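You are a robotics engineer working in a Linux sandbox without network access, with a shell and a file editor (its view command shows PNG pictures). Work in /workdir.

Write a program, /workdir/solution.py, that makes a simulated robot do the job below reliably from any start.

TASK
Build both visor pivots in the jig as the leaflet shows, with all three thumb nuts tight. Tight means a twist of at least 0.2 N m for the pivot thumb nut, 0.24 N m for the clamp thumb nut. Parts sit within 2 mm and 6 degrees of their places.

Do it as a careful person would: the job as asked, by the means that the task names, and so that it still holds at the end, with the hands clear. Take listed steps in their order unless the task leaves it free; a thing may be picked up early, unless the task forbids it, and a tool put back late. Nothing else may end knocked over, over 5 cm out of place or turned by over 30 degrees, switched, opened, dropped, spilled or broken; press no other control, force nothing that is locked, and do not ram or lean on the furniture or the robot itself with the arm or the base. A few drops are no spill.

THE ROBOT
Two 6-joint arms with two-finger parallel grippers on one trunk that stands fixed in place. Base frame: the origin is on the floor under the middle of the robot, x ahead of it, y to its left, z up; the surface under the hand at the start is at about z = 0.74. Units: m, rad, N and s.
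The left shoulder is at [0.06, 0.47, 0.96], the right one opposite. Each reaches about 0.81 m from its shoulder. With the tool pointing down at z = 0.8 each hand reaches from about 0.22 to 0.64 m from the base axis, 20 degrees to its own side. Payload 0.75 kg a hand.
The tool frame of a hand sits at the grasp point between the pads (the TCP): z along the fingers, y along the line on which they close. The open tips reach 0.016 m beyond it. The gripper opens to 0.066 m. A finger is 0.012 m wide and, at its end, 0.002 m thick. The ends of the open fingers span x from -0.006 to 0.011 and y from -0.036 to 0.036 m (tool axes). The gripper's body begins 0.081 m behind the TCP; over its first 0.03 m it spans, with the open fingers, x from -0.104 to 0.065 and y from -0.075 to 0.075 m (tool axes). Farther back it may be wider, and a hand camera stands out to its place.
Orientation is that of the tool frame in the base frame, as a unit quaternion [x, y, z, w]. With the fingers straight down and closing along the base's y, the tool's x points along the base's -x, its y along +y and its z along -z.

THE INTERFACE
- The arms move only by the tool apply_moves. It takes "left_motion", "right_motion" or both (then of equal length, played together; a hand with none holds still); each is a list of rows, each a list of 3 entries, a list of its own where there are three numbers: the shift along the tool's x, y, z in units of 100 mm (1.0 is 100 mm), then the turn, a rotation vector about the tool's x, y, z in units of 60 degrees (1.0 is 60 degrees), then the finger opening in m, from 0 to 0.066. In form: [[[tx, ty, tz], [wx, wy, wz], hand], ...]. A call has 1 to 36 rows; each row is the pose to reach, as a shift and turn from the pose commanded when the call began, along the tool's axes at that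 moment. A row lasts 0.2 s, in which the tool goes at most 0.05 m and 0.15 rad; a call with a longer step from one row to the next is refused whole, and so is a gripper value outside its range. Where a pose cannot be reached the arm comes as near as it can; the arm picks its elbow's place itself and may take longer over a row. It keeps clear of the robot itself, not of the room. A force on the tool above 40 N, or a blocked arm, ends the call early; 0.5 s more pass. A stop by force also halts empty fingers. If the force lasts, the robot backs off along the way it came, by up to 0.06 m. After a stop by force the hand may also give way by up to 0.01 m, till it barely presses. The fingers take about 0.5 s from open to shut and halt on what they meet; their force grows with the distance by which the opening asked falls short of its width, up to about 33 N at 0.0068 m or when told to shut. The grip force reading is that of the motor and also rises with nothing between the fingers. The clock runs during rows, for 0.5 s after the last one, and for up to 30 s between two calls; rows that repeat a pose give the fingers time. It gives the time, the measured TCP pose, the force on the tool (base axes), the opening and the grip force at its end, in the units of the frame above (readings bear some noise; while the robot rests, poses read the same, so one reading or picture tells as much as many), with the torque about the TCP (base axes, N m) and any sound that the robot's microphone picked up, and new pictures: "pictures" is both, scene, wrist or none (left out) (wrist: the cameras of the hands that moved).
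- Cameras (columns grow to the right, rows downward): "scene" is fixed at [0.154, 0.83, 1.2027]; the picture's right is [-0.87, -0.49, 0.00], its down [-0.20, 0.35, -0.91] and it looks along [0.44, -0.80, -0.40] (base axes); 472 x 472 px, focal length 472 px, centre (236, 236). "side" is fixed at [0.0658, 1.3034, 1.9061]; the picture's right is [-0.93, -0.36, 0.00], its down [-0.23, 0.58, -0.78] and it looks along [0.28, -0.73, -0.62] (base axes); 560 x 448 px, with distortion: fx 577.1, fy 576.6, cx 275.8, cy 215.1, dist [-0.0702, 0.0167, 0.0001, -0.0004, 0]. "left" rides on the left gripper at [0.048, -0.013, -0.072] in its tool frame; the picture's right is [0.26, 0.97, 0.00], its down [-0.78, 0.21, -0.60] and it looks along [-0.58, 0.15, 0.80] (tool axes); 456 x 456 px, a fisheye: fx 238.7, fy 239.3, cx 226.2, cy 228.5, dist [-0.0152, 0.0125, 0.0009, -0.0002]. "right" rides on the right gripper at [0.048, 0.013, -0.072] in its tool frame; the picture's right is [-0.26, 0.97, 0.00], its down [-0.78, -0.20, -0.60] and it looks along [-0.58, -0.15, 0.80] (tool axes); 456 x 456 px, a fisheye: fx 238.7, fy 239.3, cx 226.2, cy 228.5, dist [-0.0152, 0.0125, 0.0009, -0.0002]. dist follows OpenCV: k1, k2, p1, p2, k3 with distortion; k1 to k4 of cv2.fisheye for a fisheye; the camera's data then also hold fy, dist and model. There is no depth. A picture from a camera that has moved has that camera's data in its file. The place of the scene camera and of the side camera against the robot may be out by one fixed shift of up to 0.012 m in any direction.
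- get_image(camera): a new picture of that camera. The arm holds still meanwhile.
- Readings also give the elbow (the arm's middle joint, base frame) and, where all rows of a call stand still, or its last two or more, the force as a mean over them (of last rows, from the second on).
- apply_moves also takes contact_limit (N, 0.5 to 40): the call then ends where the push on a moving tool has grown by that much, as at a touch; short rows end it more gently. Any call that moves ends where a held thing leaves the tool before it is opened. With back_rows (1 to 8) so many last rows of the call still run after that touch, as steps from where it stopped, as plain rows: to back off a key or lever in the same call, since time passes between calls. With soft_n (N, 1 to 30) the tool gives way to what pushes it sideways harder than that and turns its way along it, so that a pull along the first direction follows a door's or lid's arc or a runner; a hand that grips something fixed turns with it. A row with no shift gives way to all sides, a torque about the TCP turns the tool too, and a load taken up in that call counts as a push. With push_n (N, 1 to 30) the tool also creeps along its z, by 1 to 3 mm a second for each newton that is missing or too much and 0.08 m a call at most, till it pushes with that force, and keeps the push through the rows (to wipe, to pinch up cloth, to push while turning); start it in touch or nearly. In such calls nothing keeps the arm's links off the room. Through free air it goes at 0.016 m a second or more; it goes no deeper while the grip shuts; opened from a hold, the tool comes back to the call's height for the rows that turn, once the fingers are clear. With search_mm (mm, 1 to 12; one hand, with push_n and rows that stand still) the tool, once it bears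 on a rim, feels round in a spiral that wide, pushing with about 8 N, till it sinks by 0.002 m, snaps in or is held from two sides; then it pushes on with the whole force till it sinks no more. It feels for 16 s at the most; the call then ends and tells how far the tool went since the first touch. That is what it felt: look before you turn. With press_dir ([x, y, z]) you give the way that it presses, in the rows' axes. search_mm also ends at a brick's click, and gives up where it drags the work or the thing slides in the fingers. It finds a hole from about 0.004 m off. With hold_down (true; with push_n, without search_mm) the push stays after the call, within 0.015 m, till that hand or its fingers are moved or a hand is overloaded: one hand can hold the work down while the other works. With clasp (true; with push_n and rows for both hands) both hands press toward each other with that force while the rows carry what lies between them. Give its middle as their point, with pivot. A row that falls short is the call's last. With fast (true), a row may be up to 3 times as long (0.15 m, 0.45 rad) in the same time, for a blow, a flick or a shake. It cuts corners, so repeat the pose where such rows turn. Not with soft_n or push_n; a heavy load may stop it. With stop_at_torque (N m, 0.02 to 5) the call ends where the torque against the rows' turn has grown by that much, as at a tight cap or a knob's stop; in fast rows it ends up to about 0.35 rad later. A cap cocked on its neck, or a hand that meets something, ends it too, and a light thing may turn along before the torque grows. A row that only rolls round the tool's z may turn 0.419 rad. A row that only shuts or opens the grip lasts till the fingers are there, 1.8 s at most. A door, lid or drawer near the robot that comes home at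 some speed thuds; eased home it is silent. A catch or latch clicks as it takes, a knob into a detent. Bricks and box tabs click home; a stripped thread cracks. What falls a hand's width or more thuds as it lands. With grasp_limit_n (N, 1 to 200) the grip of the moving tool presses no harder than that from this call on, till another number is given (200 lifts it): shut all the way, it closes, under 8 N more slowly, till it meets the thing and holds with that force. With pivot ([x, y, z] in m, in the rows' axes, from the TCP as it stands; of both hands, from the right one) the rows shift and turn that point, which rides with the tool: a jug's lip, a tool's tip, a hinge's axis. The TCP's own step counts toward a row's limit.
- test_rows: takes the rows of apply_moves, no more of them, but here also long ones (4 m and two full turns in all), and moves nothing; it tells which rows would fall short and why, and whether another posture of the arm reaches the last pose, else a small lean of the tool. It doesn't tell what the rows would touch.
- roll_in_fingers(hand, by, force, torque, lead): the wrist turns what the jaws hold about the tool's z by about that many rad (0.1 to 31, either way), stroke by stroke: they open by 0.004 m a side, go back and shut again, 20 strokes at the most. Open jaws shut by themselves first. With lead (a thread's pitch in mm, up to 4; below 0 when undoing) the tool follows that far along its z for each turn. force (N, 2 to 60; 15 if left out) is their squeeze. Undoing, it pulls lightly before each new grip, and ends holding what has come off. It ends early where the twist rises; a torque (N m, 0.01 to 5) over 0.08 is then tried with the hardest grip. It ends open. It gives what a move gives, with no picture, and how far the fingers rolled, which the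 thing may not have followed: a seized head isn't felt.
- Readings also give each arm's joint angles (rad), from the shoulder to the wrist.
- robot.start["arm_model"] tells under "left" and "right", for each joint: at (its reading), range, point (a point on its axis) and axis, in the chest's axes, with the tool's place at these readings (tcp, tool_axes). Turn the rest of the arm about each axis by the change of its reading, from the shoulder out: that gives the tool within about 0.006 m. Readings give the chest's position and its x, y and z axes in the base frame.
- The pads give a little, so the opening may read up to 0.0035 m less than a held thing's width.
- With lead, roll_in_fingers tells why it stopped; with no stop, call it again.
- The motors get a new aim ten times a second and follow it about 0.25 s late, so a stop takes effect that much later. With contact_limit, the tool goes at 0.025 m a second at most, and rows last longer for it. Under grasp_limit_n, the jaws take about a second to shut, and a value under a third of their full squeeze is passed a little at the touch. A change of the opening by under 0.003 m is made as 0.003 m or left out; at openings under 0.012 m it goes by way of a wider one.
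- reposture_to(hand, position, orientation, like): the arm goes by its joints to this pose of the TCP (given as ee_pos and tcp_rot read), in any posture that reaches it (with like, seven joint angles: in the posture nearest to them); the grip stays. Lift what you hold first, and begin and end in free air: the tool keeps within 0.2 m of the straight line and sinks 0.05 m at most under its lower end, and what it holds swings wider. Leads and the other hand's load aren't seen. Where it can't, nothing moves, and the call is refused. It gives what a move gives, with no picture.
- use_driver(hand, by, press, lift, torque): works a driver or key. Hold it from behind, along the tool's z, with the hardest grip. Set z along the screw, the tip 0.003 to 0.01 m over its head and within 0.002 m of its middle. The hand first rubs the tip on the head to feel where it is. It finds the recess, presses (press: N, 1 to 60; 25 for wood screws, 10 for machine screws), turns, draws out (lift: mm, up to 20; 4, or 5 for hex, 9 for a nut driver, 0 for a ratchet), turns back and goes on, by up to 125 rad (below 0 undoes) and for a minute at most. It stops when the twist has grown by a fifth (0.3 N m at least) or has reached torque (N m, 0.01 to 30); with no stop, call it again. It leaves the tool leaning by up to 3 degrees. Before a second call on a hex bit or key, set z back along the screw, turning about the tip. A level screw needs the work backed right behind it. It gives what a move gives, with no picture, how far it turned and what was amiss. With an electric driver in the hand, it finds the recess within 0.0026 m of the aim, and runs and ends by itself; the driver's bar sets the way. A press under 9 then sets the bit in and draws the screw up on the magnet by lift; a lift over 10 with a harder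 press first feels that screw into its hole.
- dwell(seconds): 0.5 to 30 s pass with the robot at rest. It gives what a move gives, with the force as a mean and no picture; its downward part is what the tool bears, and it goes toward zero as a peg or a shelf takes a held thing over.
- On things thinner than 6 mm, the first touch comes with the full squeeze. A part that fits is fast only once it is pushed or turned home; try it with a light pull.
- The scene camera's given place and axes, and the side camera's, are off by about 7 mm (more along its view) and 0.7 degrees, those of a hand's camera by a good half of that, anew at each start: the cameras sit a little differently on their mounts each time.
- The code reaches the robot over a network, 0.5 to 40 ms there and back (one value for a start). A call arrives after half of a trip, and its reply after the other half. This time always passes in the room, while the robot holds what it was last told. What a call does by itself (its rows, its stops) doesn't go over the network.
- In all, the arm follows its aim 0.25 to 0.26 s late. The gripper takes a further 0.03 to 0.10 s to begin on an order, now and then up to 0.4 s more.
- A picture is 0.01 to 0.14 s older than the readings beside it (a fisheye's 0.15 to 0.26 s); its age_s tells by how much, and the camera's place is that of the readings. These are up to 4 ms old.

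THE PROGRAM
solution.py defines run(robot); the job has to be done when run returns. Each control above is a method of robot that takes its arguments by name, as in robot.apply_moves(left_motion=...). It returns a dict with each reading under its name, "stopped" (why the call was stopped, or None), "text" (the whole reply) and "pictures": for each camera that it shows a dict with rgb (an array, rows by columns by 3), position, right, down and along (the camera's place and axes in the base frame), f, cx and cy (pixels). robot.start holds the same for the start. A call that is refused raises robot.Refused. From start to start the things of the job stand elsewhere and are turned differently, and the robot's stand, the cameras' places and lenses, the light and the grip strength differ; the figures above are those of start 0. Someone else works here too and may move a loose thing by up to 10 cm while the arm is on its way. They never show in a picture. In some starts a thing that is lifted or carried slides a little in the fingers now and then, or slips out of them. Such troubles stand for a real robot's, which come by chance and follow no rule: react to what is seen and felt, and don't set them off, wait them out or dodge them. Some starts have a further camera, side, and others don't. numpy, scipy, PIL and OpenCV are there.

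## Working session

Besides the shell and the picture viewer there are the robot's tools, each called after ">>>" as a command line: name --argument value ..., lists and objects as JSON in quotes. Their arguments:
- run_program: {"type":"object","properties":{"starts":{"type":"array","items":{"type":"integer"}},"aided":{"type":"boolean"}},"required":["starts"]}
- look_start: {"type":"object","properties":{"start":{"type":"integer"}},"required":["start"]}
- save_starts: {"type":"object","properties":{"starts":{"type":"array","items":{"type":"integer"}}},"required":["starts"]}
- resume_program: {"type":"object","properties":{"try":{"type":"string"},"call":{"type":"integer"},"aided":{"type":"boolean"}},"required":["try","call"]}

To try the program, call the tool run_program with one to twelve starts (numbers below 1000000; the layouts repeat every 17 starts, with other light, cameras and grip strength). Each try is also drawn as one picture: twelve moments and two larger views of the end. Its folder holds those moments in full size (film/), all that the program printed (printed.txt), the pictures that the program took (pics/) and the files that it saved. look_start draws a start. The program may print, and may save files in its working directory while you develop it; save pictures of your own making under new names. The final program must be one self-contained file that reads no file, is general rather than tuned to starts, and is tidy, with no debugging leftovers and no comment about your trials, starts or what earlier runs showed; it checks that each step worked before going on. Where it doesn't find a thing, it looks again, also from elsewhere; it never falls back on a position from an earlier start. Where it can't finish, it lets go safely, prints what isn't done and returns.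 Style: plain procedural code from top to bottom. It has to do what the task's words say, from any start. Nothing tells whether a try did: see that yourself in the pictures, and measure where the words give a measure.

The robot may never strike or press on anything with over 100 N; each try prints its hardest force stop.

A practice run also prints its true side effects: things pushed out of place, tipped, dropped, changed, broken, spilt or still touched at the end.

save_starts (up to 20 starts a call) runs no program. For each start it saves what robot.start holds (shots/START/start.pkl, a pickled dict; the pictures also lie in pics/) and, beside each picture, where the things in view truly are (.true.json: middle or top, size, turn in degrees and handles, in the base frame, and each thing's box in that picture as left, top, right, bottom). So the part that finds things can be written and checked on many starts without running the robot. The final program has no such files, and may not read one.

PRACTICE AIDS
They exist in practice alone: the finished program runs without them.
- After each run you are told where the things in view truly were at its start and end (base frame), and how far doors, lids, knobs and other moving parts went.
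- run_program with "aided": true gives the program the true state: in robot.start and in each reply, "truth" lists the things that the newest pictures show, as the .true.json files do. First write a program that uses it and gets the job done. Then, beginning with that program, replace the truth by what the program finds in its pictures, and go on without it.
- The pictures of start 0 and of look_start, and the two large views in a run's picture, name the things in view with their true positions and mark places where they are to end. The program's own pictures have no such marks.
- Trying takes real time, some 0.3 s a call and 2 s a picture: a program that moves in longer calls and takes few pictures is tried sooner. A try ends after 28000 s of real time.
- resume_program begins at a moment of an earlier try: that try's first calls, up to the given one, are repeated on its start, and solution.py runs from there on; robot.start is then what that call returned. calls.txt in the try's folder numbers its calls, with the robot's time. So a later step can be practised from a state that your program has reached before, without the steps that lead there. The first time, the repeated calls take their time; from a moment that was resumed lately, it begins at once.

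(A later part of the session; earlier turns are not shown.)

```bash
cd /workdir && cat src/g_work.py
```

```text
# ---------------------------------------------------------------- the jig and what goes on it

# For each part: its place on the back plate (plate and clamp nut: on the jig), the direction from which the pads
# close on it there (None: any), and the pins that it meets on its way down, each as the part's height over its
# place when it meets the pin, the place of the hole along the part, and how freely the arm may shake then.
PLACES = dict(plate=((54, 0, DECK), 0, [(6.0, 0, 1)]),
              clamp=((0, 0, 27), None, [(15.5, 0, 1)]),
              pawl=((47, 16, 8, -0.03), 0, [(8.0, 0, 1)]),
              buffer=((32, 2, 8), np.pi / 2, [(8.0, 0, 1)]),
              catch=((30, -16, 8), 0, [(8.0, 10, 1)]),
              wheel=((0, 0, 8), 0, [(29.0, 0, 1), (9.5, 0, 0.8)]),
              cover=((0, 0, 18), 0, [(19.0, 0, 1), (6.0, 56, 0.5)]),
              nut=((0, 0, 26), None, [(11.0, 0, 1)]))
TWISTS = dict(clamp=0.24, nut=0.2)       # N m, at least
STEPS = [(kind, side) for kind, sides in zip(PLACES, [(0, 1), (0,)] + [(1, 0), (0, 1)] * 3) for side in sides]


def place_of(kind, side):
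    """A part's pose on the jig."""
    under = np.eye(4) if kind in ('plate', 'clamp') else shift(*PLACES['plate'][0])
    return turn(z=side * np.pi) @ under @ flat(*PLACES[kind][0])


def fitting_point(kind, side):
    return apply(place_of(kind, side), [GRIPS[kind][0], 0, 0])


def fitters(kind, side):
    """The hands that reach a part's place from straight above."""
    point = apply(state['things']['jig'], fitting_point(kind, side))
    return [hand for hand in HANDS if norm((point - arms[hand]['shoulder'])[:2]) < REACH - 17]


def see_work(view, radius=14):
    """Fits the jig, with what is built on it, to a view; the back plate under the hand counts most.
    Tells whether it was there."""
    hold, jig = arms[view['hand']]['holds'], state['things']['jig']
    others = [(hold['kind'], view_tool(view) @ hold['pose'])] if hold else []
    under = (inv(jig) @ view_tool(view))[0, 3]
    SHAPES['work'] = joined([('jig', np.eye(4), 0.3 if len(state['built']) > 1 else 1)] + [
        (kind, T, 1 if kind == 'plate' and T[0, 3] * under > -1000 else 0.3) for kind, T in state['built']])
    jig, spread = flat(*jig[:2, 3], TABLE, yaw_of(jig)), [5, 5, 1, 0.005, 0.005, 0.05]
    starts = [jig @ turn(z=a) for a in np.arange(-(radius // 10), radius // 10 + 1) * 0.02]
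    start = slide('work', starts, view, radius, others, blur=1 + radius / 20)[0][1]
    result = max((fit('work', start @ shift(*d), [view], spread, others, start, reaches=(3, 2))
                  for d in ((0, 0), (2.5, 0), (-2.5, 0), (0, 2), (0, -2))), key=lambda r: r['score'])
    result = fit('work', result['pose'], [view], spread, others, start, reaches=(2, 1.5, 1.5))
    note('   work', unstep(inv(state['things']['jig']) @ result['pose']) * [1, 1, 1, 1e3, 1e3, 1e3],  #D
         round(result['score'], 2), round(result['seen'], 2))  #D
    if result['score'] > 0.35:
        state['things']['jig'] = result['pose']
    return result['score'] > 0.35


def overview(hand, x, y, lean):
    arms[hand]['opening'] = OPEN
    return look_from(hand, within_reach(hand, shift(x, y, 915) @ turn(y=-lean) @ DOWN))


def find_jig(views):
    """Finds the jig again in views from high up, wherever it has been pushed, and then from close by."""
    before = state['things']['jig']
    yaws = yaw_of(before) + np.radians(np.arange(-87, 88, 3))
    for jig in (best_place('jig', fixture_map(views), yaws, -0.7, before[:2, 3], 160), before):
        state['things']['jig'], middle = jig, apply(jig, [0, 0, DECK])
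        hand = views[-1]['hand']
        view = look_from(hand, viewpoint(hand, middle, 110, 0, 0))
        keep('drawn', view)  #D
        note('jig at', show(jig))  #D
        if see_work(view, 30):
            return
    raise Trouble('the jig is not to be found')


# ---------------------------------------------------------------- bringing the jig within reach

# The jig's moves are planned on a grid of stands, each a place on the table (x + iy) and a yaw.
STAND_STEP = np.array([6.0, 6.0, 0.3])
STAND_GRID = (57, 81, 9)
OWN_STAND = (46, 40, 4)
PUSHED_AT, SWINGS_ABOUT = 105.0, -70.0       # along the jig


def as_complex(points):
    return points[..., 0] + 1j * points[..., 1]


def look_up(image, places):
    return image[tuple(cells_of(np.c_[places.real, places.imag]).T)]


def cost_of_stands(at, yaw, spare):
    """How awkward the work would be with the jig standing so; endless where some place on it is out of reach."""
    points = at + np.exp(1j * yaw) * as_complex(np.array([[fitting_point(*job)] for job in STEPS]))
    left, right = (abs(points - as_complex(arms[hand]['shoulder'])) + spare for hand in HANDS)
    from_right = np.array([(side != (np.sin(yaw) < 0)) | (kind == 'clamp') for kind, side in STEPS])
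    passed_over = (np.where(from_right, right, left) > REACH - 15).sum(0)
    inside = at.real - 130 * abs(np.cos(yaw)) - 50 * abs(np.sin(yaw)) - state['front'] - spare
    in_reach = (np.minimum(left, right).max(0) < REACH - 19) & (points.real.min(0) > TRUNK + 46 + spare)
    return np.where(in_reach & (inside > -10), 25 * passed_over + 4 * (4 - inside).clip(0), np.inf)


def tolls_of(at, yaw, own):
    """What it costs to pass through each stand: little over the bare table, much where loose parts lie."""
    plan, covered = floor_plan('jig'), np.zeros((2, len(at)))
    plan[:cells_of(np.array([state['front'] - 15, 0]))[0]] = 8
    for angle in np.unique(yaw):
        outline = apply(turn(z=angle), np.c_[box(-133, 133, -53, 53), np.zeros(4)])[:, 1::-1] / CELL + 60
        under = cv2.fillConvexPoly(np.zeros((121, 121), np.float32), np.round(outline).astype(np.int32), 1)
        for row, height in zip(covered, (8, TAKEN)):
            row[yaw == angle] = look_up(cv2.filter2D(np.float32(plan == height), -1, under), at[yaw == angle])
    barred, parts = covered
    return np.where(barred < barred[own] + 0.5, 180 * (parts > 0.5) + 6 * (barred > 0.5), np.inf)


def moves_from(at, yaw, own):
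    """Each pull and push: what it is from the jig's own stand, and for all stands where it leads and what it costs.
    An arm is strong enough for these only near the line to its shoulder."""
    def index(places, yaws):
        steps = np.c_[places.real - at[0].real, places.imag - at[0].imag, yaws - yaw[0]] / STAND_STEP
        return np.ravel_multi_index(tuple(steps.round().astype(int).T), STAND_GRID, 'clip').astype(np.int32)

    toll, crowded = tolls_of(at, yaw, own), cv2.dilate(floor_plan('jig'), np.ones((15, 15))) > 0
    for hand, way, slant in product(HANDS, (1, -1), (0, 0.24, -0.24)):
        line = as_complex(arms[hand]['shoulder']) - at
        along, cost = way * line / abs(line) * np.exp(1j * slant), 90.0
        for length in range(6, 181, 6):
            to, far = index(at + along * length, yaw), np.maximum(abs(line), abs(line - along * length))
            cost = cost + toll[to] + 3.5 - way + 5 * abs(slant) + np.where(far < REACH + 105, far > REACH + 40, np.inf)
            if length == 18 or length > 18 and length % 12 == 0:
                d = along[own] * length
                yield (pull_jig, hand, np.array([d.real, d.imag, 0])), to, np.float32(cost)
    for hand, end, sense in product(HANDS, (1, -1), (1, -1)):
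        pivot, lever = at + SWINGS_ABOUT * end * np.exp(1j * yaw), end * (PUSHED_AT - SWINGS_ABOUT - 65j * sense)
        cost = np.where(look_up(crowded, pivot + lever * np.exp(1j * yaw)), np.inf, 150)
        for angle in sense * STAND_STEP[2] * np.arange(4):
            heading = np.exp(1j * (yaw + angle))
            to = index(pivot - SWINGS_ABOUT * end * heading, yaw + angle)
            line = pivot + lever * heading - as_complex(arms[hand]['shoulder'])
            across, beyond = abs(np.cos(np.angle(line / heading))), (abs(line) - REACH + 14).clip(0)
            cost = cost + np.where((across < 0.8) & (beyond < 100), 15 * across + beyond / 5 + 4 * toll[to], np.inf)
            if angle:
                yield (push_jig, hand, end, angle), to, np.float32(cost)


def next_move():
    """The first move on the cheapest way to a good stand, as an action and its arguments; None if the jig has one."""
    jig, own = state['things']['jig'], np.ravel_multi_index(OWN_STAND, STAND_GRID)
    steps = (np.indices(STAND_GRID).reshape(3, -1).T - OWN_STAND) * STAND_STEP
    at, yaw = as_complex(jig[:2, 3] + steps[:, :2]), yaw_of(jig) + steps[:, 2]
    moves, value = list(moves_from(at, yaw, own)), np.float32(cost_of_stands(at, yaw, 10 * steps.any(1)))
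    stay = value[own]
    for _ in range(5):
        for _, to, cost in moves:
            value = np.minimum(value, cost + value[to])
    note('plan', value[own], stay, show(jig), 'front', state['front'])  #D
    if value[own] == np.inf:
        raise Trouble('there is no room to bring the jig within reach')
    return min(moves, key=lambda m: m[2][own] + value[m[1][own]])[0] if value[own] < stay else None


def swung(end, angle):
    """The jig's pose when a push from the side at one end (1 or -1) has swung it by this angle."""
    return state['things']['jig'] @ shift(SWINGS_ABOUT * end) @ turn(z=angle) @ shift(-SWINGS_ABOUT * end)


def push_path(hand, end, angle):
    """The poses with which shut fingers come up to the jig's side, swing it and leave it."""
    toward = np.sign(end * angle)
    for way, face in ((1, 11), (-1, 5)):
        touch = flat(PUSHED_AT * end, -toward * (50 + face), 6 + TIP, -way * toward * np.pi / 2) @ DOWN
        stages = [(0, 12)] + [(k, 0) for k in np.linspace(0, 1.05, 7)] + [(1.05, 14)]
        path = [within_reach(hand, swung(end, angle * k) @ touch @ shift(-way * back), REACH - 14) for k, back in stages]
        if all(reachable(hand, T, REACH) for T in path):
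            return path
    raise Trouble('the %s hand cannot swing the jig' % hand)


def look_at_jig(hand, goal):
    view = look_from(hand, goal)
    keep('stud', view)  #D
    if not see_work(view, 25):
        raise Trouble('the jig is not where it was')


def push_jig(hand, end, angle):
    """Swings the jig by pushing one end of it aside."""
    use(hand)
    arms[hand]['opening'] = OPEN
    look_at_jig(hand, raised(hand, push_path(hand, end, angle)[0], TABLE + 80))
    set_fingers(hand, 0, grasp_limit_n=200)
    path = push_path(hand, end, angle)
    note('push', hand, end, angle, show(path[0] @ DOWN), show(path[-2] @ DOWN))  #D
    settle_at(hand, path[0], 2.5)
    move(hand, path[1], pace=8)
    move(hand, *path[2:-1], pace=6, force=13 * unit((path[1] - path[0])[:3, 3]) + [0, 0, 3])
    note('   pushed', pose_gap(path[-2], tool(hand))[:3], np.array(state['reply'][hand + '_ft_force']))  #D
    move(hand, shift(*(path[-1] - path[-2])[:2, 3], 4) @ tool(hand))
    draw_back(hand)
    state['things']['jig'] = swung(end, angle)


def pull_jig(hand, d):
    """Takes the jig by its middle stud, or the nut on it, with one pad behind it, and slides it by d."""
    use(hand)
    stud = apply(state['things']['jig'], [0, 0, 32])
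    out = unit((stud - arms[hand]['shoulder']) * [1, 1, 0])
    line = d * np.sign(d @ out)
    for lean in np.arange(0, 1.0, 0.04):
        G = turn(z=np.arctan2(line[1], line[0])) @ turn(y=-lean) @ turn(z=np.pi / 2) @ DOWN @ shift(-4, 0, 5 - TIP)
        if all(reachable(hand, shift(*stud + d * k) @ G, REACH - 12) for k in (0, 1)):
            break
    arms[hand]['opening'] = opening = 28 + 20 * (len(state['built']) > 2)
    look_at_jig(hand, shift(*stud) @ G @ shift(z=-45))
    stud = apply(state['things']['jig'], [0, 0, 30 + 5 * lean + (5 + 8 * lean) * bool(state['built'])])
    note('pull', hand, stud, d, lean)  #D
    settle_at(hand, shift(*stud) @ G, 2.5)
    set_fingers(hand, 0, grasp_limit_n=200)
    start = tool(hand)
    for _ in range(5):
        if gap_of(hand) < 3 or move(hand, shift(*d) @ start, pace=4, rest=1, force=15 * unit(d) + [0, 0, 9]):
            break
    bear(hand, [tool(hand)], None)
    note('   pulled', (tool(hand) - start)[:3, 3], gap_of(hand))  #D
    state['things']['jig'] = shift(*(tool(hand) - start)[:2, 3]) @ state['things']['jig']
    let_go(hand, opening)


def place_jig():
    """Pulls and swings the jig till the hands reach all places on it from straight above."""
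    for _ in range(9):
        best = next_move()
        if best is None:
            return
        action, hand, *arguments = best
        action(hand, *arguments)
        x, y = state['things']['jig'][:2, 3]
        find_jig([overview(hand, x - 30 - 40 * k, y + 50 * k, 0) for k in (-1, 1)])
    if not all(fitters(*job) for job in STEPS):
        raise Trouble('the jig does not come within reach')


# ---------------------------------------------------------------- fitting parts

def plan_fitting(part, side):
    """A grip with which a hand can both take a part and fit it: (hand, grip, opening, pose on the jig), or None."""
    kind, things, found = part['kind'], standing(part), []
    closing = PLACES[kind][1]
    for hand in fitters(kind, side) if part['flat'] else ():
        for spin in spins(kind):
            G = grip_on(kind, spin)
            opening, gap = free_opening(part['pose'] @ G, GRIPS[kind][2], things)
            if gap < 2 or not reachable(hand, part['pose'] @ G):
                continue
            ways = spins(kind)[::3] if closing is None else [closing, closing + np.pi]
            for way in ways if SHAPES[kind].get('round') else [spin]:
                end = state['things']['jig'] @ place_of(kind, side) @ grip_on(kind, way)
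                if reachable(hand, end, REACH - 6):
                    cost = sum(abs(posture(hand, T)[5]) for T in (part['pose'] @ G, end)) - gap * 4
                    found.append((cost, hand, G, opening, way))
    return min(found, key=lambda c: c[0])[1:] if found else None


def aim(hand, kind, side, way, offset):
    """The tool's pose that holds the part at this offset from its place."""
    held = arms[hand]['holds']['pose']
    goal = state['things']['jig'] @ place_of(kind, side) @ offset
    if SHAPES[kind].get('round'):
        goal = goal @ turn(z=way - yaw_of(inv(held) @ DOWN))
    return goal @ inv(held)


def error_of(hand, kind, side):
    """The held part's pose to its place."""
    return inv(state['things']['jig'] @ place_of(kind, side)) @ tool(hand) @ arms[hand]['holds']['pose']


def see_both(hand):
    """Finds the held part and the work in a picture."""
    view, hold = take_view(hand), arms[hand]['holds']
    found = in_hand(hand, view, 2), see_work(view)
    keep('over', view, kind=hold['kind'], held=hold['pose'], jig=state['things']['jig'], built=list(state['built']))  #D
    if not all(found):
        raise Trouble('the %s is not where it should be' % ('jig' if found[0] else hold['kind']))
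    if tilt_of(DOWN @ hold['pose']) > 0.25:
        raise Trouble('the %s has tipped in the fingers' % hold['kind'])


def find_pin(hand, kind, side, way, level, hole, vigour):
    """Sets the held part down on a pin, each time where the hole is then most likely to meet it, till it sinks.
    A hole far along the part is met by swinging the part about the pin that it is on already."""
    def miss():
        return apply(error_of(hand, kind, side), [hole, 0, 0]) - [hole, 0, level]

    line, swings = np.arange(-3, 3.01, 0.2), hole > 30
    spots = np.stack(np.meshgrid(line * (not swings), line), -1)
    along_tool = spots @ (inv(state['things']['jig'] @ place_of(kind, side)) @ tool(hand))[:2, :2]
    chance = np.exp(-norm(along_tool / [1.2, 0.65]) ** 2) + 0.04 * np.exp(-norm(spots / 2.5) ** 2)
    arms[hand]['landings'], sunk = 1, -2.6 if kind == 'nut' else -3.3
    for _ in range(4 if swings else 13):
        x, y = spots.reshape(-1, 2)[cv2.GaussianBlur(chance, (0, 0), 2.5).argmax()]
        goal = aim(hand, kind, side, way, flat(0, 0, level, y / hole) if swings else shift(x, y, level))
        poise(hand, goal, 3, vigour, 1.5 if level > 25 else 0.6, apply(arms[hand]['holds']['pose'], [hole, 0, 0]))
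        sink(hand, max(2, miss()[2] + 4.3))
        note('     sunk', miss(), 'Fz', state['reply'][hand + '_ft_force'][2])  #D
        if miss()[2] > -3.3 and (miss()[2] < -1 or push_of(hand) < 4.7):
            sink(hand, 3)
        see_both(hand)
        if sunk <= miss()[2] < -1.5 and push_of(hand) < 5.5:
            sink(hand, 3)
            see_both(hand)
        note('   peck', level, np.array([x, y]), miss(), unstep(error_of(hand, kind, side))[3:] * 1e3,  #D
             'F', np.array(state['reply'][hand + '_ft_force']), arms[hand]['landing'] * 1e3)  #D
        if miss()[2] < sunk:
            return
        chance *= 1 - 0.85 * np.exp(-(norm(spots - miss()[:2] * [not swings, 1]) / 0.8) ** 4)
    raise Trouble('the %s does not go onto its pin' % kind)


def fit_part(hand, kind, side, way):
    """Carries the held part to its place and pushes it home, or as far as its thread. Gives its height then."""
    pins = PLACES[kind][2]
    travel(hand, aim(hand, kind, side, way, shift(z=pins[0][0] + 11)))
    renew_command(hand)
    see_both(hand)
    note('   hover', unstep(error_of(hand, kind, side)) * [1, 1, 1, 1e3, 1e3, 1e3])  #D
    for k, pin in enumerate(pins):
        if k:
            press_down(hand, error_of(hand, kind, side)[2, 3] - pin[0] - 4, 0)
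        find_pin(hand, kind, side, way, *pin)
    press_down(hand, error_of(hand, kind, side)[2, 3] - 5 * (kind in TWISTS), 3)
    note('   home', unstep(error_of(hand, kind, side)) * [1, 1, 1, 1e3, 1e3, 1e3],  #D
         'F', np.array(state['reply'][hand + '_ft_force']))  #D
    bear(hand, [tool(hand)], None)
    height, arms[hand]['holds'] = error_of(hand, kind, side)[2, 3], None
    return height


def on_its_pin(kind, side, view, height=0.0):
    """Fits a part that should sit this high over its place. Gives its pose to the place, or None."""
    jig = state['things']['jig']
    place, others = jig @ place_of(kind, side), [(other, jig @ T) for other, T in state['built']]
    spread = [0.4, 0.4, 3, 0.02, 0.02, 0.001 if SHAPES[kind].get('round') else 0.1]
    starts = [place @ flat(0, 0, height + z, yaw) for z in (0, 2.5, -2 if height else 6)
              for yaw in ((0, 0.1, -0.1, 0.2, 0.33) if kind == 'pawl' else (0,))]
    others = [other for other in others if norm(other[1][:3, 3] - place[:3, 3]) > 1]
    result = max((fit(kind, T, [view], spread, others) for T in starts), key=lambda r: r['score'])
    keep('placed', view, kind=kind, pose=result['pose'], jig=jig, built=list(state['built']))  #D
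    note('   placed', kind, unstep(inv(place) @ result['pose']) * [1, 1, 1, 1e3, 1e3, 1e3], round(result['score'], 2))  #D
    return inv(place) @ result['pose'] if result['score'] > (0.55 if kind in ('pawl', 'buffer') else 0.44) else None


def sits(kind, seen):
    """Whether a part, as seen on its pin, is all the way down. A picture tells the height of a small one less well."""
    return seen is not None and seen[2, 3] < (2.5 if SHAPES[kind]['size'] > 25 else 5)


def tighten(hand, twist):
    """Turns a nut on with the hardest grip till the wrist's give shows this twist. Gives the most that it showed."""
    arm, most = arms[hand], 0.0
    renew_command(hand)
    set_fingers(hand, 0, grasp_limit_n=200)
    gap = gap_of(hand)
    for k in range(16):
        angle = arm['sense'] * command_of(hand)[5] + 0.05
        if roll(hand, angle)['stopped'] or gap_of(hand) < gap - 1.5:
            break
        felt = WRIST_STIFFNESS * (angle - arm['sense'] * read_joints(hand)[5])
        note('     twist', round(angle, 2), round(felt, 2), state['reply'][hand + '_torque'][2], round(gap_of(hand), 1))  #D
        most = max(most, felt)
        if most >= twist or k > 3 and most < 0.15:
            break
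    return most


def screw_down(hand, kind, side, height):
    """Runs a nut down its stud with a light grip, stroke by stroke, and then tightens it.
    The wrist's friction is part of the twist that it shows, so that has to pass the twist that is asked."""
    def over_stud(z):
        point = apply(state['things']['jig'] @ place_of(kind, side), [0, 0, z + GRIPS[kind][1] + TIP])
        return flat(*point, yaw_of(tool(hand) @ DOWN)) @ DOWN

    heights, twists, snug = [], [], False
    for _ in range(24):
        arms[hand]['opening'], arms[hand]['landings'] = GRIPS[kind][2] + 18, 2
        play(hand, [command_of(hand), lifted(hand, command_of(hand), 4)])
        roll(hand, -2.7)
        poise(hand, over_stud(height) @ shift(-3.5), 0, tolerance=1.3)
        view = take_view(hand)
        seen = on_its_pin(kind, side, view, height) if see_work(view) else None
        height = max(0, height - 0.8 if seen is None else seen[2, 3])
        heights.append(height)
        note('    stroke', round(height, 1), apply(inv(tool(hand)), over_stud(height)[:3, 3]), snug)  #D
        report(kind, side)  #D
        if snug:
            twists.append(tighten(hand, TWISTS[kind] + 0.18))
            if max(twists) >= TWISTS[kind] + max(0.08, 0.21 - 0.03 * sum(twist > 0.15 for twist in twists)):
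                return
            snug = twists[-1] > 0.15
        else:
            set_fingers(hand, 0, rest=0, grasp_limit_n=16)
            if gap_of(hand) < GRIPS[kind][2] - 8:
                raise Trouble('the %s is not on its stud' % kind)
            stalled = len(heights) < 2 or 2.5 < height > heights[-2] - 0.3
            bear(hand, [over_stud(height - 1)], 0 if stalled else None)
            stopped = roll(hand, 2.7, stop_at_torque=0.1 if height < 2.5 else 0.2)['stopped']
            note('     rolled', apply(inv(tool(hand)), over_stud(height)[:3, 3]), round(gap_of(hand), 1))  #D
            snug = stopped and height < 2.5 or max(heights[-2:]) < 1
        bear(hand, [tool(hand)], None)
    raise Trouble('the %s does not come tight' % kind)


def finish(hand, kind, side, height):
    """Lets go of a fitted part, or first screws it down, and looks whether it sits in its place."""
    if kind in TWISTS:
        screw_down(hand, kind, side, height)
        bear(hand, [tool(hand)], None)
    let_go(hand, GRIPS[kind][2] + 9)
    arms[hand]['opening'] = OPEN
    view = look_from(hand, raised(hand, shift(*tool(hand)[:2, 0] * -10) @ tool(hand), tool(hand)[2, 3] + 5))
    state['built'].append((kind, place_of(kind, side)))
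    seen = on_its_pin(kind, side, view) if see_work(view) else None
    report(kind, side)  #D
    if not sits(kind, seen):
        state['built'].pop()
        raise Trouble('the %s does not sit in its place' % kind)
    state['mistaken'] = []


def hover_over(kind, side):
    """Finds the work from above a part's place. Gives the hand, its grip on a part there, and the view."""
    place = state['things']['jig'] @ place_of(kind, side)
    grips = [(hand, grip_on(kind, spin)) for hand in HANDS for spin in spins(kind)]
    grips = [(hand, G) for hand, G in grips if reachable(hand, place @ G, REACH - 6)]
    if not grips:
        raise Trouble('no hand reaches the place of the %s' % kind)
    hand, G = min(grips, key=lambda grip: norm(pose_gap(place @ grip[1], tool(grip[0])) * [1, 1, 1, 40, 40, 40]))
    use(hand)
    arms[hand]['opening'] = OPEN
    view = look_from(hand, place @ G @ shift(z=-38))
    if not see_work(view):
        raise Trouble('the jig is not where it was')
    return hand, G, view


def square_pawl(side):
    """A pawl is free to swing on its pin. Looks at it, and squares it between the pads where it has swung."""
    for tries_left in (3, 2, 1, 0):
        hand, G, view = hover_over('pawl', side)
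        seen = on_its_pin('pawl', side, view)
        report('pawl', side)  #D
        if seen is not None and -0.05 < yaw_of(seen) < 0.04 + 0.05 * (tries_left < 2):
            return
        if tries_left:
            set_fingers(hand, 22, rest=0)
            settle_at(hand, state['things']['jig'] @ place_of('pawl', side) @ G)
            set_fingers(hand, 0, grasp_limit_n=200)
            bear(hand, [tool(hand)], None)
            let_go(hand, 22)
    raise Trouble('the pawl does not lie square on its pin')


def found_in_place(kind, side):
    """After a mishap: looks whether the part sits on its pin all the same. Gives the hand and its height, or None."""
    hand, _, view = hover_over(kind, side)
    seen = on_its_pin(kind, side, view, 4 * (kind in TWISTS))
    if seen is None or not (seen[2, 3] < 9.5 if kind in TWISTS else sits(kind, seen)):
        return None
    state['loose'] = [part for part in state['loose'] if part['kind'] != kind or not is_over('jig', middle_of(part))]
    return hand, seen[2, 3]


# ---------------------------------------------------------------- the job

def survey():
    """Views of the whole table, half of them by each hand; each time from other places."""
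    views, aside = [], (0, 50, -40, 25)[state['surveys'] % 4]
    state['surveys'] += 1
    for hand, edge, inward in (('left', 560, -1), ('right', -460, 1)):
        use(hand)
        for x, lean, ys in ((300, 0, (0, 200, 400)), (425, 0, (480, 300, 100)), (545, 0.35, (0, 200, 400))):
            views += [overview(hand, x + abs(aside) / 3, edge + inward * (y + aside), lean) for y in ys]
    for view in views:  #D
        keep('survey', view)  #D
    return views


def jig_views(hand, jig):
    """Views of the jig with the hand turned and leant in many ways."""
    use(hand)
    centre, views = apply(jig, [0, 0, DECK]), []
    out = centre - arms[hand]['shoulder']
    for spin, lean, tip, distance in ((0, 0, 0, 130), (-1.2, 0.5, 0.3, 100), (-2.4, 0.3, -0.3, 140),
                                      (0, 0.7, 0, 80), (1.2, 0.5, -0.35, 100), (2.4, 0.3, 0.3, 140)):
        for more in np.arange(0, 1, 0.05):
            T = shift(*centre) @ turn(z=np.arctan2(out[1], out[0])) @ turn(y=-lean - more) @ turn(x=tip) \
                @ turn(z=spin) @ DOWN @ shift(-10, 0, -distance)
            if reachable(hand, T, REACH - 4):
                views.append(look_from(hand, T))
                break
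    for view in views:  #D
        keep('jig', view)  #D
    return views


def take_stock():
    """Finds the jig and all loose parts; the first time also the boards, and the errors of the arms."""
    views = survey()
    if 'things' in state:
        find_jig(views)
    else:
        for hand in HANDS:
            find_mount(hand, [view for view in views if view['hand'] == hand])
        things = find_fixtures(views)
        calibrate(views + jig_views('right', things['jig']) + jig_views('left', things['jig']), things)
        state['things'] = things
    state['loose'] = find_parts(views)


def fetch(kind, side):
    """Gets a part into a hand that can fit it, first moving it to a better spot if need be."""
    place, other = (apply(state['things']['jig'], fitting_point(kind, k)) for k in (side, 1 - side))
    parts = [part for part in state['loose'] if part['kind'] == kind]
    if not parts:
        raise Trouble('no %s is to be seen' % kind)
    part = min(parts, key=lambda p: (other - place)[1] * middle_of(p)[1] - 1e6 * is_over('jig', middle_of(p)))
    for _ in range(6):
        examine(part)
        plan = plan_fitting(part, side)
        if plan is None:
            lay_aside(part, fitters(kind, side))
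        elif take(plan[0], part, *plan[1:3]):
            return plan[0], plan[3]
        if not any(other is part for other in state['loose']):
            part = state['loose'][-1]
    raise Trouble('the %s cannot be taken' % kind)


def do_step(kind, side, after_mishap):
    if not state['built'] or not all(fitters(*job) for job in STEPS):
        place_jig()
    fitted = found_in_place(kind, side) if after_mishap else None
    if fitted is None:
        for part in [part for part in state['loose'] if part['kind'] == kind and is_over('jig', middle_of(part))]:
            examine(part)
            lay_aside(part, fitters(kind, side))
        if kind in ('buffer', 'wheel', 'cover'):
            square_pawl(side)
        hand, way = fetch(kind, side)
        fitted = hand, fit_part(hand, kind, side, way)
    finish(fitted[0], kind, side, fitted[1])


def run(robot):
    state.update(robot=robot, reply=robot.start, built=[], loose=[], mistaken=[], surveys=0)
    for hand in HANDS:
        set_up_arm(hand, robot.start)
    mishaps, unsure = [], True
    while len(state['built']) < len(STEPS) and mishaps.count(len(state['built'])) < 4 and len(mishaps) < 14:
        try:
            if unsure:
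                for hand in HANDS:
                    free_hand(hand)
                take_stock()
            unsure = False
            snap(STEPS[len(state['built'])])  #D
            do_step(*STEPS[len(state['built'])], len(state['built']) in mishaps)
        except (Trouble, robot.Refused) as trouble:
            print('Mishap:', trouble)
            note('MISHAP', trouble)  #D
            mishaps.append(len(state['built']))
            unsure = True
    for hand in HANDS:
        for action in (free_hand, park):
            try:
                action(hand)
            except (Trouble, robot.Refused) as trouble:
                print('Mishap:', trouble)
    left_over = ['%s %d' % (kind, side + 1) for kind, side in STEPS[len(state['built']):]]
    print('Not done: ' + ', '.join(left_over) if left_over else 'Both pivots are built and all three nuts are tight.')
```

```bash
cd /workdir && cat src/a_head.py src/b_arm.py
```

```text
"""Builds two visor pivots in their jig. Lengths are in mm, angles in rad, poses are 4 x 4 matrices."""
from itertools import product

import cv2
import numpy as np
from scipy.spatial import ConvexHull
from scipy.spatial.transform import Rotation

HANDS = ('left', 'right')
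TABLE = 740.0
state = {}
arms = {}


# ---------------------------------------------------------------- poses

def shift(x=0.0, y=0.0, z=0.0):
    T = np.eye(4)
    T[:3, 3] = x, y, z
    return T


def turn(x=0.0, y=0.0, z=0.0):
    T = np.eye(4)
    T[:3, :3] = cv2.Rodrigues(np.array([x, y, z], float))[0]
    return T


def step(d):
    """The pose made of the shift d[:3] and the rotation vector d[3:]."""
    return shift(*d[:3]) @ turn(*d[3:])


def unstep(T):
    return np.r_[T[:3, 3], Rotation.from_matrix(T[:3, :3]).as_rotvec()]


def inv(T):
    U = np.eye(4)
    U[:3, :3] = T[:3, :3].T
    U[:3, 3] = -T[:3, :3].T @ T[:3, 3]
    return U


def apply(T, points):
    return np.asarray(points, float) @ T[:3, :3].T + T[:3, 3]


def norm(v):
    return np.linalg.norm(v, axis=-1)


def unit(v):
    return v / np.maximum(norm(v), 1e-9)[..., None]


def wrap(angle):
    return (angle + np.pi) % (2 * np.pi) - np.pi


def yaw_of(T):
    return np.arctan2(T[1, 0] - T[0, 1], T[0, 0] + T[1, 1])


def tilt_of(T):
    return np.arccos(np.clip(T[2, 2], -1, 1))


def flat(x, y, z, yaw=0.0):
    return shift(x, y, z) @ turn(z=yaw)


DOWN = turn(y=np.pi)


# ---------------------------------------------------------------- arms

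JOINTS = [0, 1, 3, 4, 5, 6]
SHOULDER = np.eye(6)[1]    # the joint that lowers the whole arm
WRIST = 199.7          # from the wrist's centre to the TCP
REACH = 594.0          # from the shoulder to the wrist's centre
TIP = 15.8             # from the TCP to the fingertips
WRIST_STIFFNESS = 12.5   # N m for each rad that the last joint trails its command
GIVE = np.array([6, 6, 2.8, 9, 3.6, 0]) / 1e6      # rad by which each joint yields to a torque of 1 N mm
TRUNK = 214.0          # the middle of the gripper's body has to stay ahead of this
OPEN = 66.0
CLEAR = 865.0          # height of the TCP on the way from place to place
LOWEST = np.array([-1.9, -1.2, 0.5, -1.3, 0.2, -2.98])
HIGHEST = np.array([1.9, 1.2, 2.9, 1.3, 2.15, 2.98])


def set_up_arm(hand, start):
    model = start['arm_model'][hand]
    chest = np.array(start['chest position'])
    home = shift(*1000 * (model['tcp'] + chest))
    home[:3, :3] = Rotation.from_matrix(np.array(model['tool_axes']).T).as_matrix()
    points = 1000 * (np.array(model['point']) + chest)[JOINTS]
    arms[hand] = dict(
        home=home, at=np.array(model['at'])[JOINTS], points=points, shoulder=points[1],
        axes=unit(np.array(model['axis'])[JOINTS]),
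        sense=np.sign(model['axis'][0][2]),    # of the first and last joints: the arms are mirror images
        mount=inv(read_pose(hand, start)) @ picture_pose(start['pictures'][hand]),
        errors=np.zeros(12),       # of the six joints' readings, and of the camera's mount
        lag=np.array([[-2.5, 6, -0.5, -2, -4, -3], [2.8, 43, 11, 2, 4, 3]]) / 1000,
        landing=np.array([2, 6, 6, -1, 1, 2]) / 1000, landings=1,
        command=None, opening=OPEN, holds=None)


def forward(hand, q, jacobian=False):
    arm = arms[hand]
    T, axes, points = np.eye(4), [], []
    for axis, point, angle in zip(arm['axes'], arm['points'], q - arm['at']):
        axes.append(T[:3, :3] @ axis)
        points.append(apply(T, point))
        joint = turn(*axis * angle)
        joint[:3, 3] = point - joint[:3, :3] @ point
        T = T @ joint
    T = T @ arm['home']
    if jacobian:
        return T, np.r_[np.cross(axes, T[:3, 3] - points).T, np.transpose(axes)]
    return T


def pose_gap(goal, T):
    return np.r_[goal[:3, 3] - T[:3, 3], cv2.Rodrigues(goal[:3, :3] @ T[:3, :3].T)[0].ravel()]


def inverse(hand, goal, q):
    scale = np.array([1, 1, 1, 300, 300, 300])
    for _ in range(25):
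        T, J = forward(hand, q, True)
        J = J * scale[:, None]
        d = np.linalg.solve(J.T @ J + 5 * np.eye(6), J.T @ (pose_gap(goal, T) * scale))
        q = q + d / max(1, abs(d).max() / 0.4)
        if abs(d).max() < 1e-5:
            break
    return q


def stretch(hand, T):
    return norm(apply(T, [0, 0, -WRIST]) - arms[hand]['shoulder'])


def posture(hand, goal):
    """The true joint angles for a pose of the tool, or None if it is out of reach."""
    if stretch(hand, goal) > REACH:
        return None
    out = apply(goal, [0, 0, -WRIST]) - arms[hand]['shoulder']
    swing = np.arctan2(out[1], out[0])
    swing, roll = arms[hand]['sense'] * np.array([swing, wrap(swing - yaw_of(goal @ DOWN))])
    q = inverse(hand, goal, np.array([swing, 0.5, 1.4, 0, 1.25, roll]))
    q[5] = wrap(q[5])
    read = q - arms[hand]['errors'][:6]
    if (read < LOWEST).any() or (read > HIGHEST).any() or norm(pose_gap(goal, forward(hand, q))) > 0.2:
        return None
    return q


def clear_of_trunk(T):
    return apply(T, [(-60, 0, -125), (0, 43, -70), (0, -43, -70)])[:, 0].min() > TRUNK


def read_pose(hand, reply):
    T = shift(*1000 * np.array(reply[hand + '_ee_pos']))
    T[:3, :3] = Rotation.from_quat(reply[hand + '_tcp_rot']).as_matrix()
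    return T


def read_joints(hand):
    """The joint angles that agree best with both the angles and the pose as they read."""
    q = np.array(state['reply'][hand + '_joint angles'])[JOINTS]
    T, J = forward(hand, q, True)
    scale = np.array([1, 1, 1, 200, 200, 200]) / 200
    J = J * scale[:, None]
    gap = pose_gap(read_pose(hand, state['reply']), T) * scale
    return q + np.linalg.solve(J.T @ J + np.eye(6), J.T @ gap)


def tool(hand):
    """Where the tool truly is."""
    return forward(hand, read_joints(hand) + arms[hand]['errors'][:6])


def gap_of(hand):
    return 1000 * state['reply'][hand + '_opening']


def push_of(hand):
    """The upward force on the tool."""
    return state['reply'][hand + '_ft_force'][2]


def call(control, **arguments):
    state['reply'] = getattr(state['robot'], control)(**arguments)
    return state['reply']


def send(hand, rows, **options):
    """Plays rows, each a step from the pose now commanded, with the opening that the hand has been given."""
    arm = arms[hand]
    motion = [[[float(v) for v in d[:3] / 100], [float(v) for v in d[3:] * 3 / np.pi], float(arm['opening']) / 1000]
              for d in rows]
    reply = call('apply_moves', **{hand + '_motion': motion}, **options)
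    if reply['stopped'] or 'short by' in reply['text']:
        arm['command'] = None
    if arm['holds'] and ('left the tool' in reply['text'] or gap_of(hand) < arm['holds']['gap'] - 5):
        raise Trouble('the %s slipped out of the fingers' % release(hand, known=False)['kind'])
    return reply


def release(hand, known=True):
    """Books what the hand held as a loose part again."""
    hold, arms[hand]['holds'] = arms[hand]['holds'], None
    state['loose'].append(dict(kind=hold['kind'], pose=tool(hand) @ hold['pose'], flat=known))
    return state['loose'][-1]


def renew_command(hand):
    """Tells the arm anew where it is to be, since rows only give steps from there; after a stop, where it is."""
    arm, here = arms[hand], np.clip(read_joints(hand) - 0.012 * SHOULDER, LOWEST - 0.05, HIGHEST + 0.05)
    for q in [here] if arm['command'] is None else [arm['command'], here]:
        T = forward(hand, q)
        try:
            call('reposture_to', hand=hand, position=(T[:3, 3] / 1000).tolist(),
                 orientation=Rotation.from_matrix(T[:3, :3]).as_quat().tolist(), like=np.insert(q, 2, 0).tolist())
        except state['robot'].Refused:
            continue
        arm['command'] = q
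        return
    raise Trouble('the %s arm takes no command where it is' % hand)


def command_of(hand):
    """The joint angles that the arm has been told to take."""
    if arms[hand]['command'] is None:
        renew_command(hand)
    return arms[hand]['command']


def play(hand, commands, **options):
    """Plays a row for each of these joint commands. Tells whether all were played."""
    arm = arms[hand]
    while commands:
        batch, commands = commands[:20], commands[20:]
        origin = inv(forward(hand, command_of(hand)))
        arm['command'] = batch[-1]
        send(hand, [unstep(origin @ forward(hand, q)) for q in batch], **({} if commands else options))
        if arm['command'] is None:
            return False
    return True


def lags(hand, q):
    """How far friction and weight hold the joints off their commands as they rise (first row) and as they fall."""
    reach = norm((apply(forward(hand, q), [0, 0, -WRIST]) - arms[hand]['shoulder'])[:2])
    return arms[hand]['lag'] + np.outer([30e-6, 68e-6], SHOULDER) * (reach - 500)


def bear(hand, goals, load):
    """Leads the tool through nearby poses while it presses straight down as if it were to sink by load more.
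    With no load (None) the joints are left in the middle of their friction."""
    offsets, commands = arms[hand]['errors'][:6], []
    q = read_joints(hand) + offsets
    lag = lags(hand, q).mean(0)
    if load is not None:
        give = forward(hand, q, True)[1][2] * [0, 1, 1, 0, 0, 0]
        lag = np.r_[lag[0], lags(hand, q)[0, 1], lag[2:]] + load * give / (give @ give)
    for goal in goals:
        q = inverse(hand, goal, q)
        commands.append(q - offsets - lag)
    play(hand, commands)


def press_down(hand, distance, load):
    bear(hand, [shift(z=-d) @ tool(hand) for d in np.r_[np.arange(0, distance, 2.5), distance, distance]], load)


def lowered(hand, q, depth):
    """The joint angles with which the shoulder alone has let the tool down by depth."""
    return q - SHOULDER * depth / forward(hand, q, True)[1][2, 1]


def lifted(hand, q, height):
    """The command with which the shoulder, that has come down under the command q, lifts the tool again."""
    return lowered(hand, q, -height) - SHOULDER * np.ptp(lags(hand, q)[:, 1])


def poise(hand, goal, above, vigour=1.0, tolerance=0.6, point=(0, 0, 0), **options):
    """Lifts the tool, shakes the joints loose and lets it down by the shoulder alone till it is so far above a nearby
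    goal; and again, while a point that rides with the tool would miss its place there."""
    arm, offsets = arms[hand], arms[hand]['errors'][:6]
    aim = lowered(hand, inverse(hand, goal, read_joints(hand) + offsets), -above) - offsets
    swing = vigour * np.array([12, 0, -20, 20, 20, 20]) / 1000
    for k in range(5):
        q = aim - arm['landing']
        up = lifted(hand, q, 10 * vigour - above)
        rows = [up + swing * share for share in (1, 1, 0.5, 0.2, 0, 0)] + [(up + 2 * q) / 3, q, q]
        if not play(hand, [(command_of(hand) + rows[0]) / 2] + rows, **options):
            continue
        arm['landings'] += 1
        arm['landing'] += (read_joints(hand) - aim) / min(arm['landings'], 3)
        end = forward(hand, lowered(hand, read_joints(hand) + offsets, tool(hand)[2, 3] - goal[2, 3]))
        note('     poise', (end - goal)[:2] @ np.r_[point, 1], round(tool(hand)[2, 3] - goal[2, 3], 1),  #D
             (read_joints(hand) - q) * 1e3, 'Fz', state['reply'][hand + '_ft_force'][2])  #D
        if norm(apply(end, point) - apply(goal, point)) < tolerance * (1 + k / 5):
            return


def sink(hand, depth, **options):
    """Lets the tool down slowly by the shoulder alone."""
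    q = command_of(hand)
    play(hand, [lowered(hand, q, d) for d in np.r_[np.arange(2, depth, 2), depth, depth]], **options)


def roll(hand, angle, **options):
    """Turns the last joint so that the tool rolls to this angle from the middle of its range."""
    arm = arms[hand]
    by = angle - arm['sense'] * command_of(hand)[5]
    arm['command'] = np.r_[arm['command'][:5], arm['sense'] * angle]
    return send(hand, [np.eye(6)[5] * a for a in np.linspace(0, by, int(abs(by) / 0.41) + 2)[1:]], **options)


def follow(hand, path, rest=0, free=True, **options):
    """Leads the joints through the readings in path, each commanded ahead by what its friction holds back.
    A move through free air also shows how much that is."""
    arm, command = arms[hand], command_of(hand)
    last, run, commands = read_joints(hand), np.zeros(6), []
    lag = lags(hand, last)
    stuck = np.array([np.minimum(lag[0], last - command), np.maximum(lag[1], last - command)])
    before = last, command, arm['lag'].copy()  #D
    for q in path:
        moves = abs(q - last) > 0.0012
        run = np.where(moves, q - last + run * (run * (q - last) > 0), run)
        lag = lags(hand, q)
        aim = np.where(moves, q - np.where(run > 0, *np.where(abs(run) < 0.03, stuck, lag)), command)
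        d = unstep(inv(forward(hand, command)) @ forward(hand, aim))
        count = int(max(norm(d[:3]) / 46, norm(d[3:]) / 0.142)) + 1
        commands += [command + (aim - command) * k / count for k in range(1, count + 1)]
        last, command = np.where(moves, q, last), aim
    if not play(hand, commands + [command] * rest, **options):
        return False
    seen = read_joints(hand) - command
    MOVES.append((hand, before, np.array(path[-3:]), len(path), run, command, read_joints(hand)))  #D
    for side, sign in enumerate((1, -1)):
        change = np.clip(seen - lag[side], -0.012, 0.012) * [0.2, 0.35, 0.15, 0.15, 0.1, 0.2]
        arm['lag'][side] += change * (run * sign > 0.02) * free
    return True


def move(hand, *goals, pace=42.0, rest=0, force=(0, 0, 0), **options):
    """Takes the tool along straight lines through true poses, leading it by what it takes to exert a force."""
    offsets = arms[hand]['errors'][:6]
    q0, path = read_joints(hand) + offsets, []
    for goal in goals:
        q1 = posture(hand, goal)
        if q1 is None:
            raise Trouble('the %s hand cannot reach %s' % (hand, goal[:3, 3].round()))
        start = forward(hand, q0)
        count = int(max(norm(goal[:3, 3] - start[:3, 3]) / pace, norm(unstep(inv(start) @ goal)[3:]) / 0.13)) + 1
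        for k in np.arange(1, count + 1) / count:
            q = q0 + (q1 - q0) * k
            T, J = forward(hand, q, True)
            T[:3, 3] = start[:3, 3] + (goal[:3, 3] - start[:3, 3]) * k
            path.append((inverse(hand, T, q) if stretch(hand, T) < REACH + 3 else q) - offsets + GIVE * (force @ J[:3]))
        q0 = q1
    return follow(hand, path, rest, not any(force), **options)


def within_reach(hand, T, limit=REACH - 8):
    """T, leant outward about its TCP as far as the arm's length asks."""
    out = unit((T[:3, 3] - arms[hand]['shoulder']) * [1, 1, 0])
    for lean in np.arange(0, 1.0, 0.02):
        leant = shift(*T[:3, 3]) @ turn(out[1] * lean, -out[0] * lean) @ shift(*-T[:3, 3]) @ T
        if stretch(hand, leant) < limit:
            break
    return leant


def raised(hand, T, height):
    """The pose straight above T at this height, drawn in toward the shoulder if the arm is too short for it."""
    T = shift(z=max(0.0, height - T[2, 3])) @ T
    inward = unit((arms[hand]['shoulder'] - T[:3, 3]) * [1, 1, 0])
    while stretch(hand, T) > REACH - 1:
        T = shift(*inward) @ T
    return T


def travel(hand, goal, **options):
    """Goes to a pose over the top of everything on the table."""
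    for _ in range(2):
        here = tool(hand)
        way = [raised(hand, T, CLEAR) for T in (here, goal) if T[2, 3] < CLEAR - 12]
        if norm(here[:2, 3] - goal[:2, 3]) < 25 and min(here[2, 3], goal[2, 3]) > CLEAR - 45:
            way = []
        if move(hand, *[T for T in way if posture(hand, T) is not None], goal, **options):
            return
    raise Trouble('the %s arm is stopped on its way' % hand)


def draw_back(hand, distance=34.0, **options):
    """Draws the hand straight back along its fingers."""
    here = tool(hand)
    q = read_joints(hand) + arms[hand]['errors'][:6]
    path = [inverse(hand, here @ shift(z=-d), q) - arms[hand]['errors'][:6] for d in np.r_[2, 6, 11, 20, distance]]
    follow(hand, path, **options)


def set_fingers(hand, opening, rest=1, **options):
    arms[hand]['opening'] = opening
    send(hand, [np.zeros(6)] * (1 + rest), **options)


def park(hand):
    side = np.sign(arms[hand]['shoulder'][1])
    goal = flat(330, 420 * side, 900) @ DOWN
    if norm(tool(hand)[:3, 3] - goal[:3, 3]) > 30:
        travel(hand, goal)


class Trouble(Exception):
    """A step cannot be done."""
```

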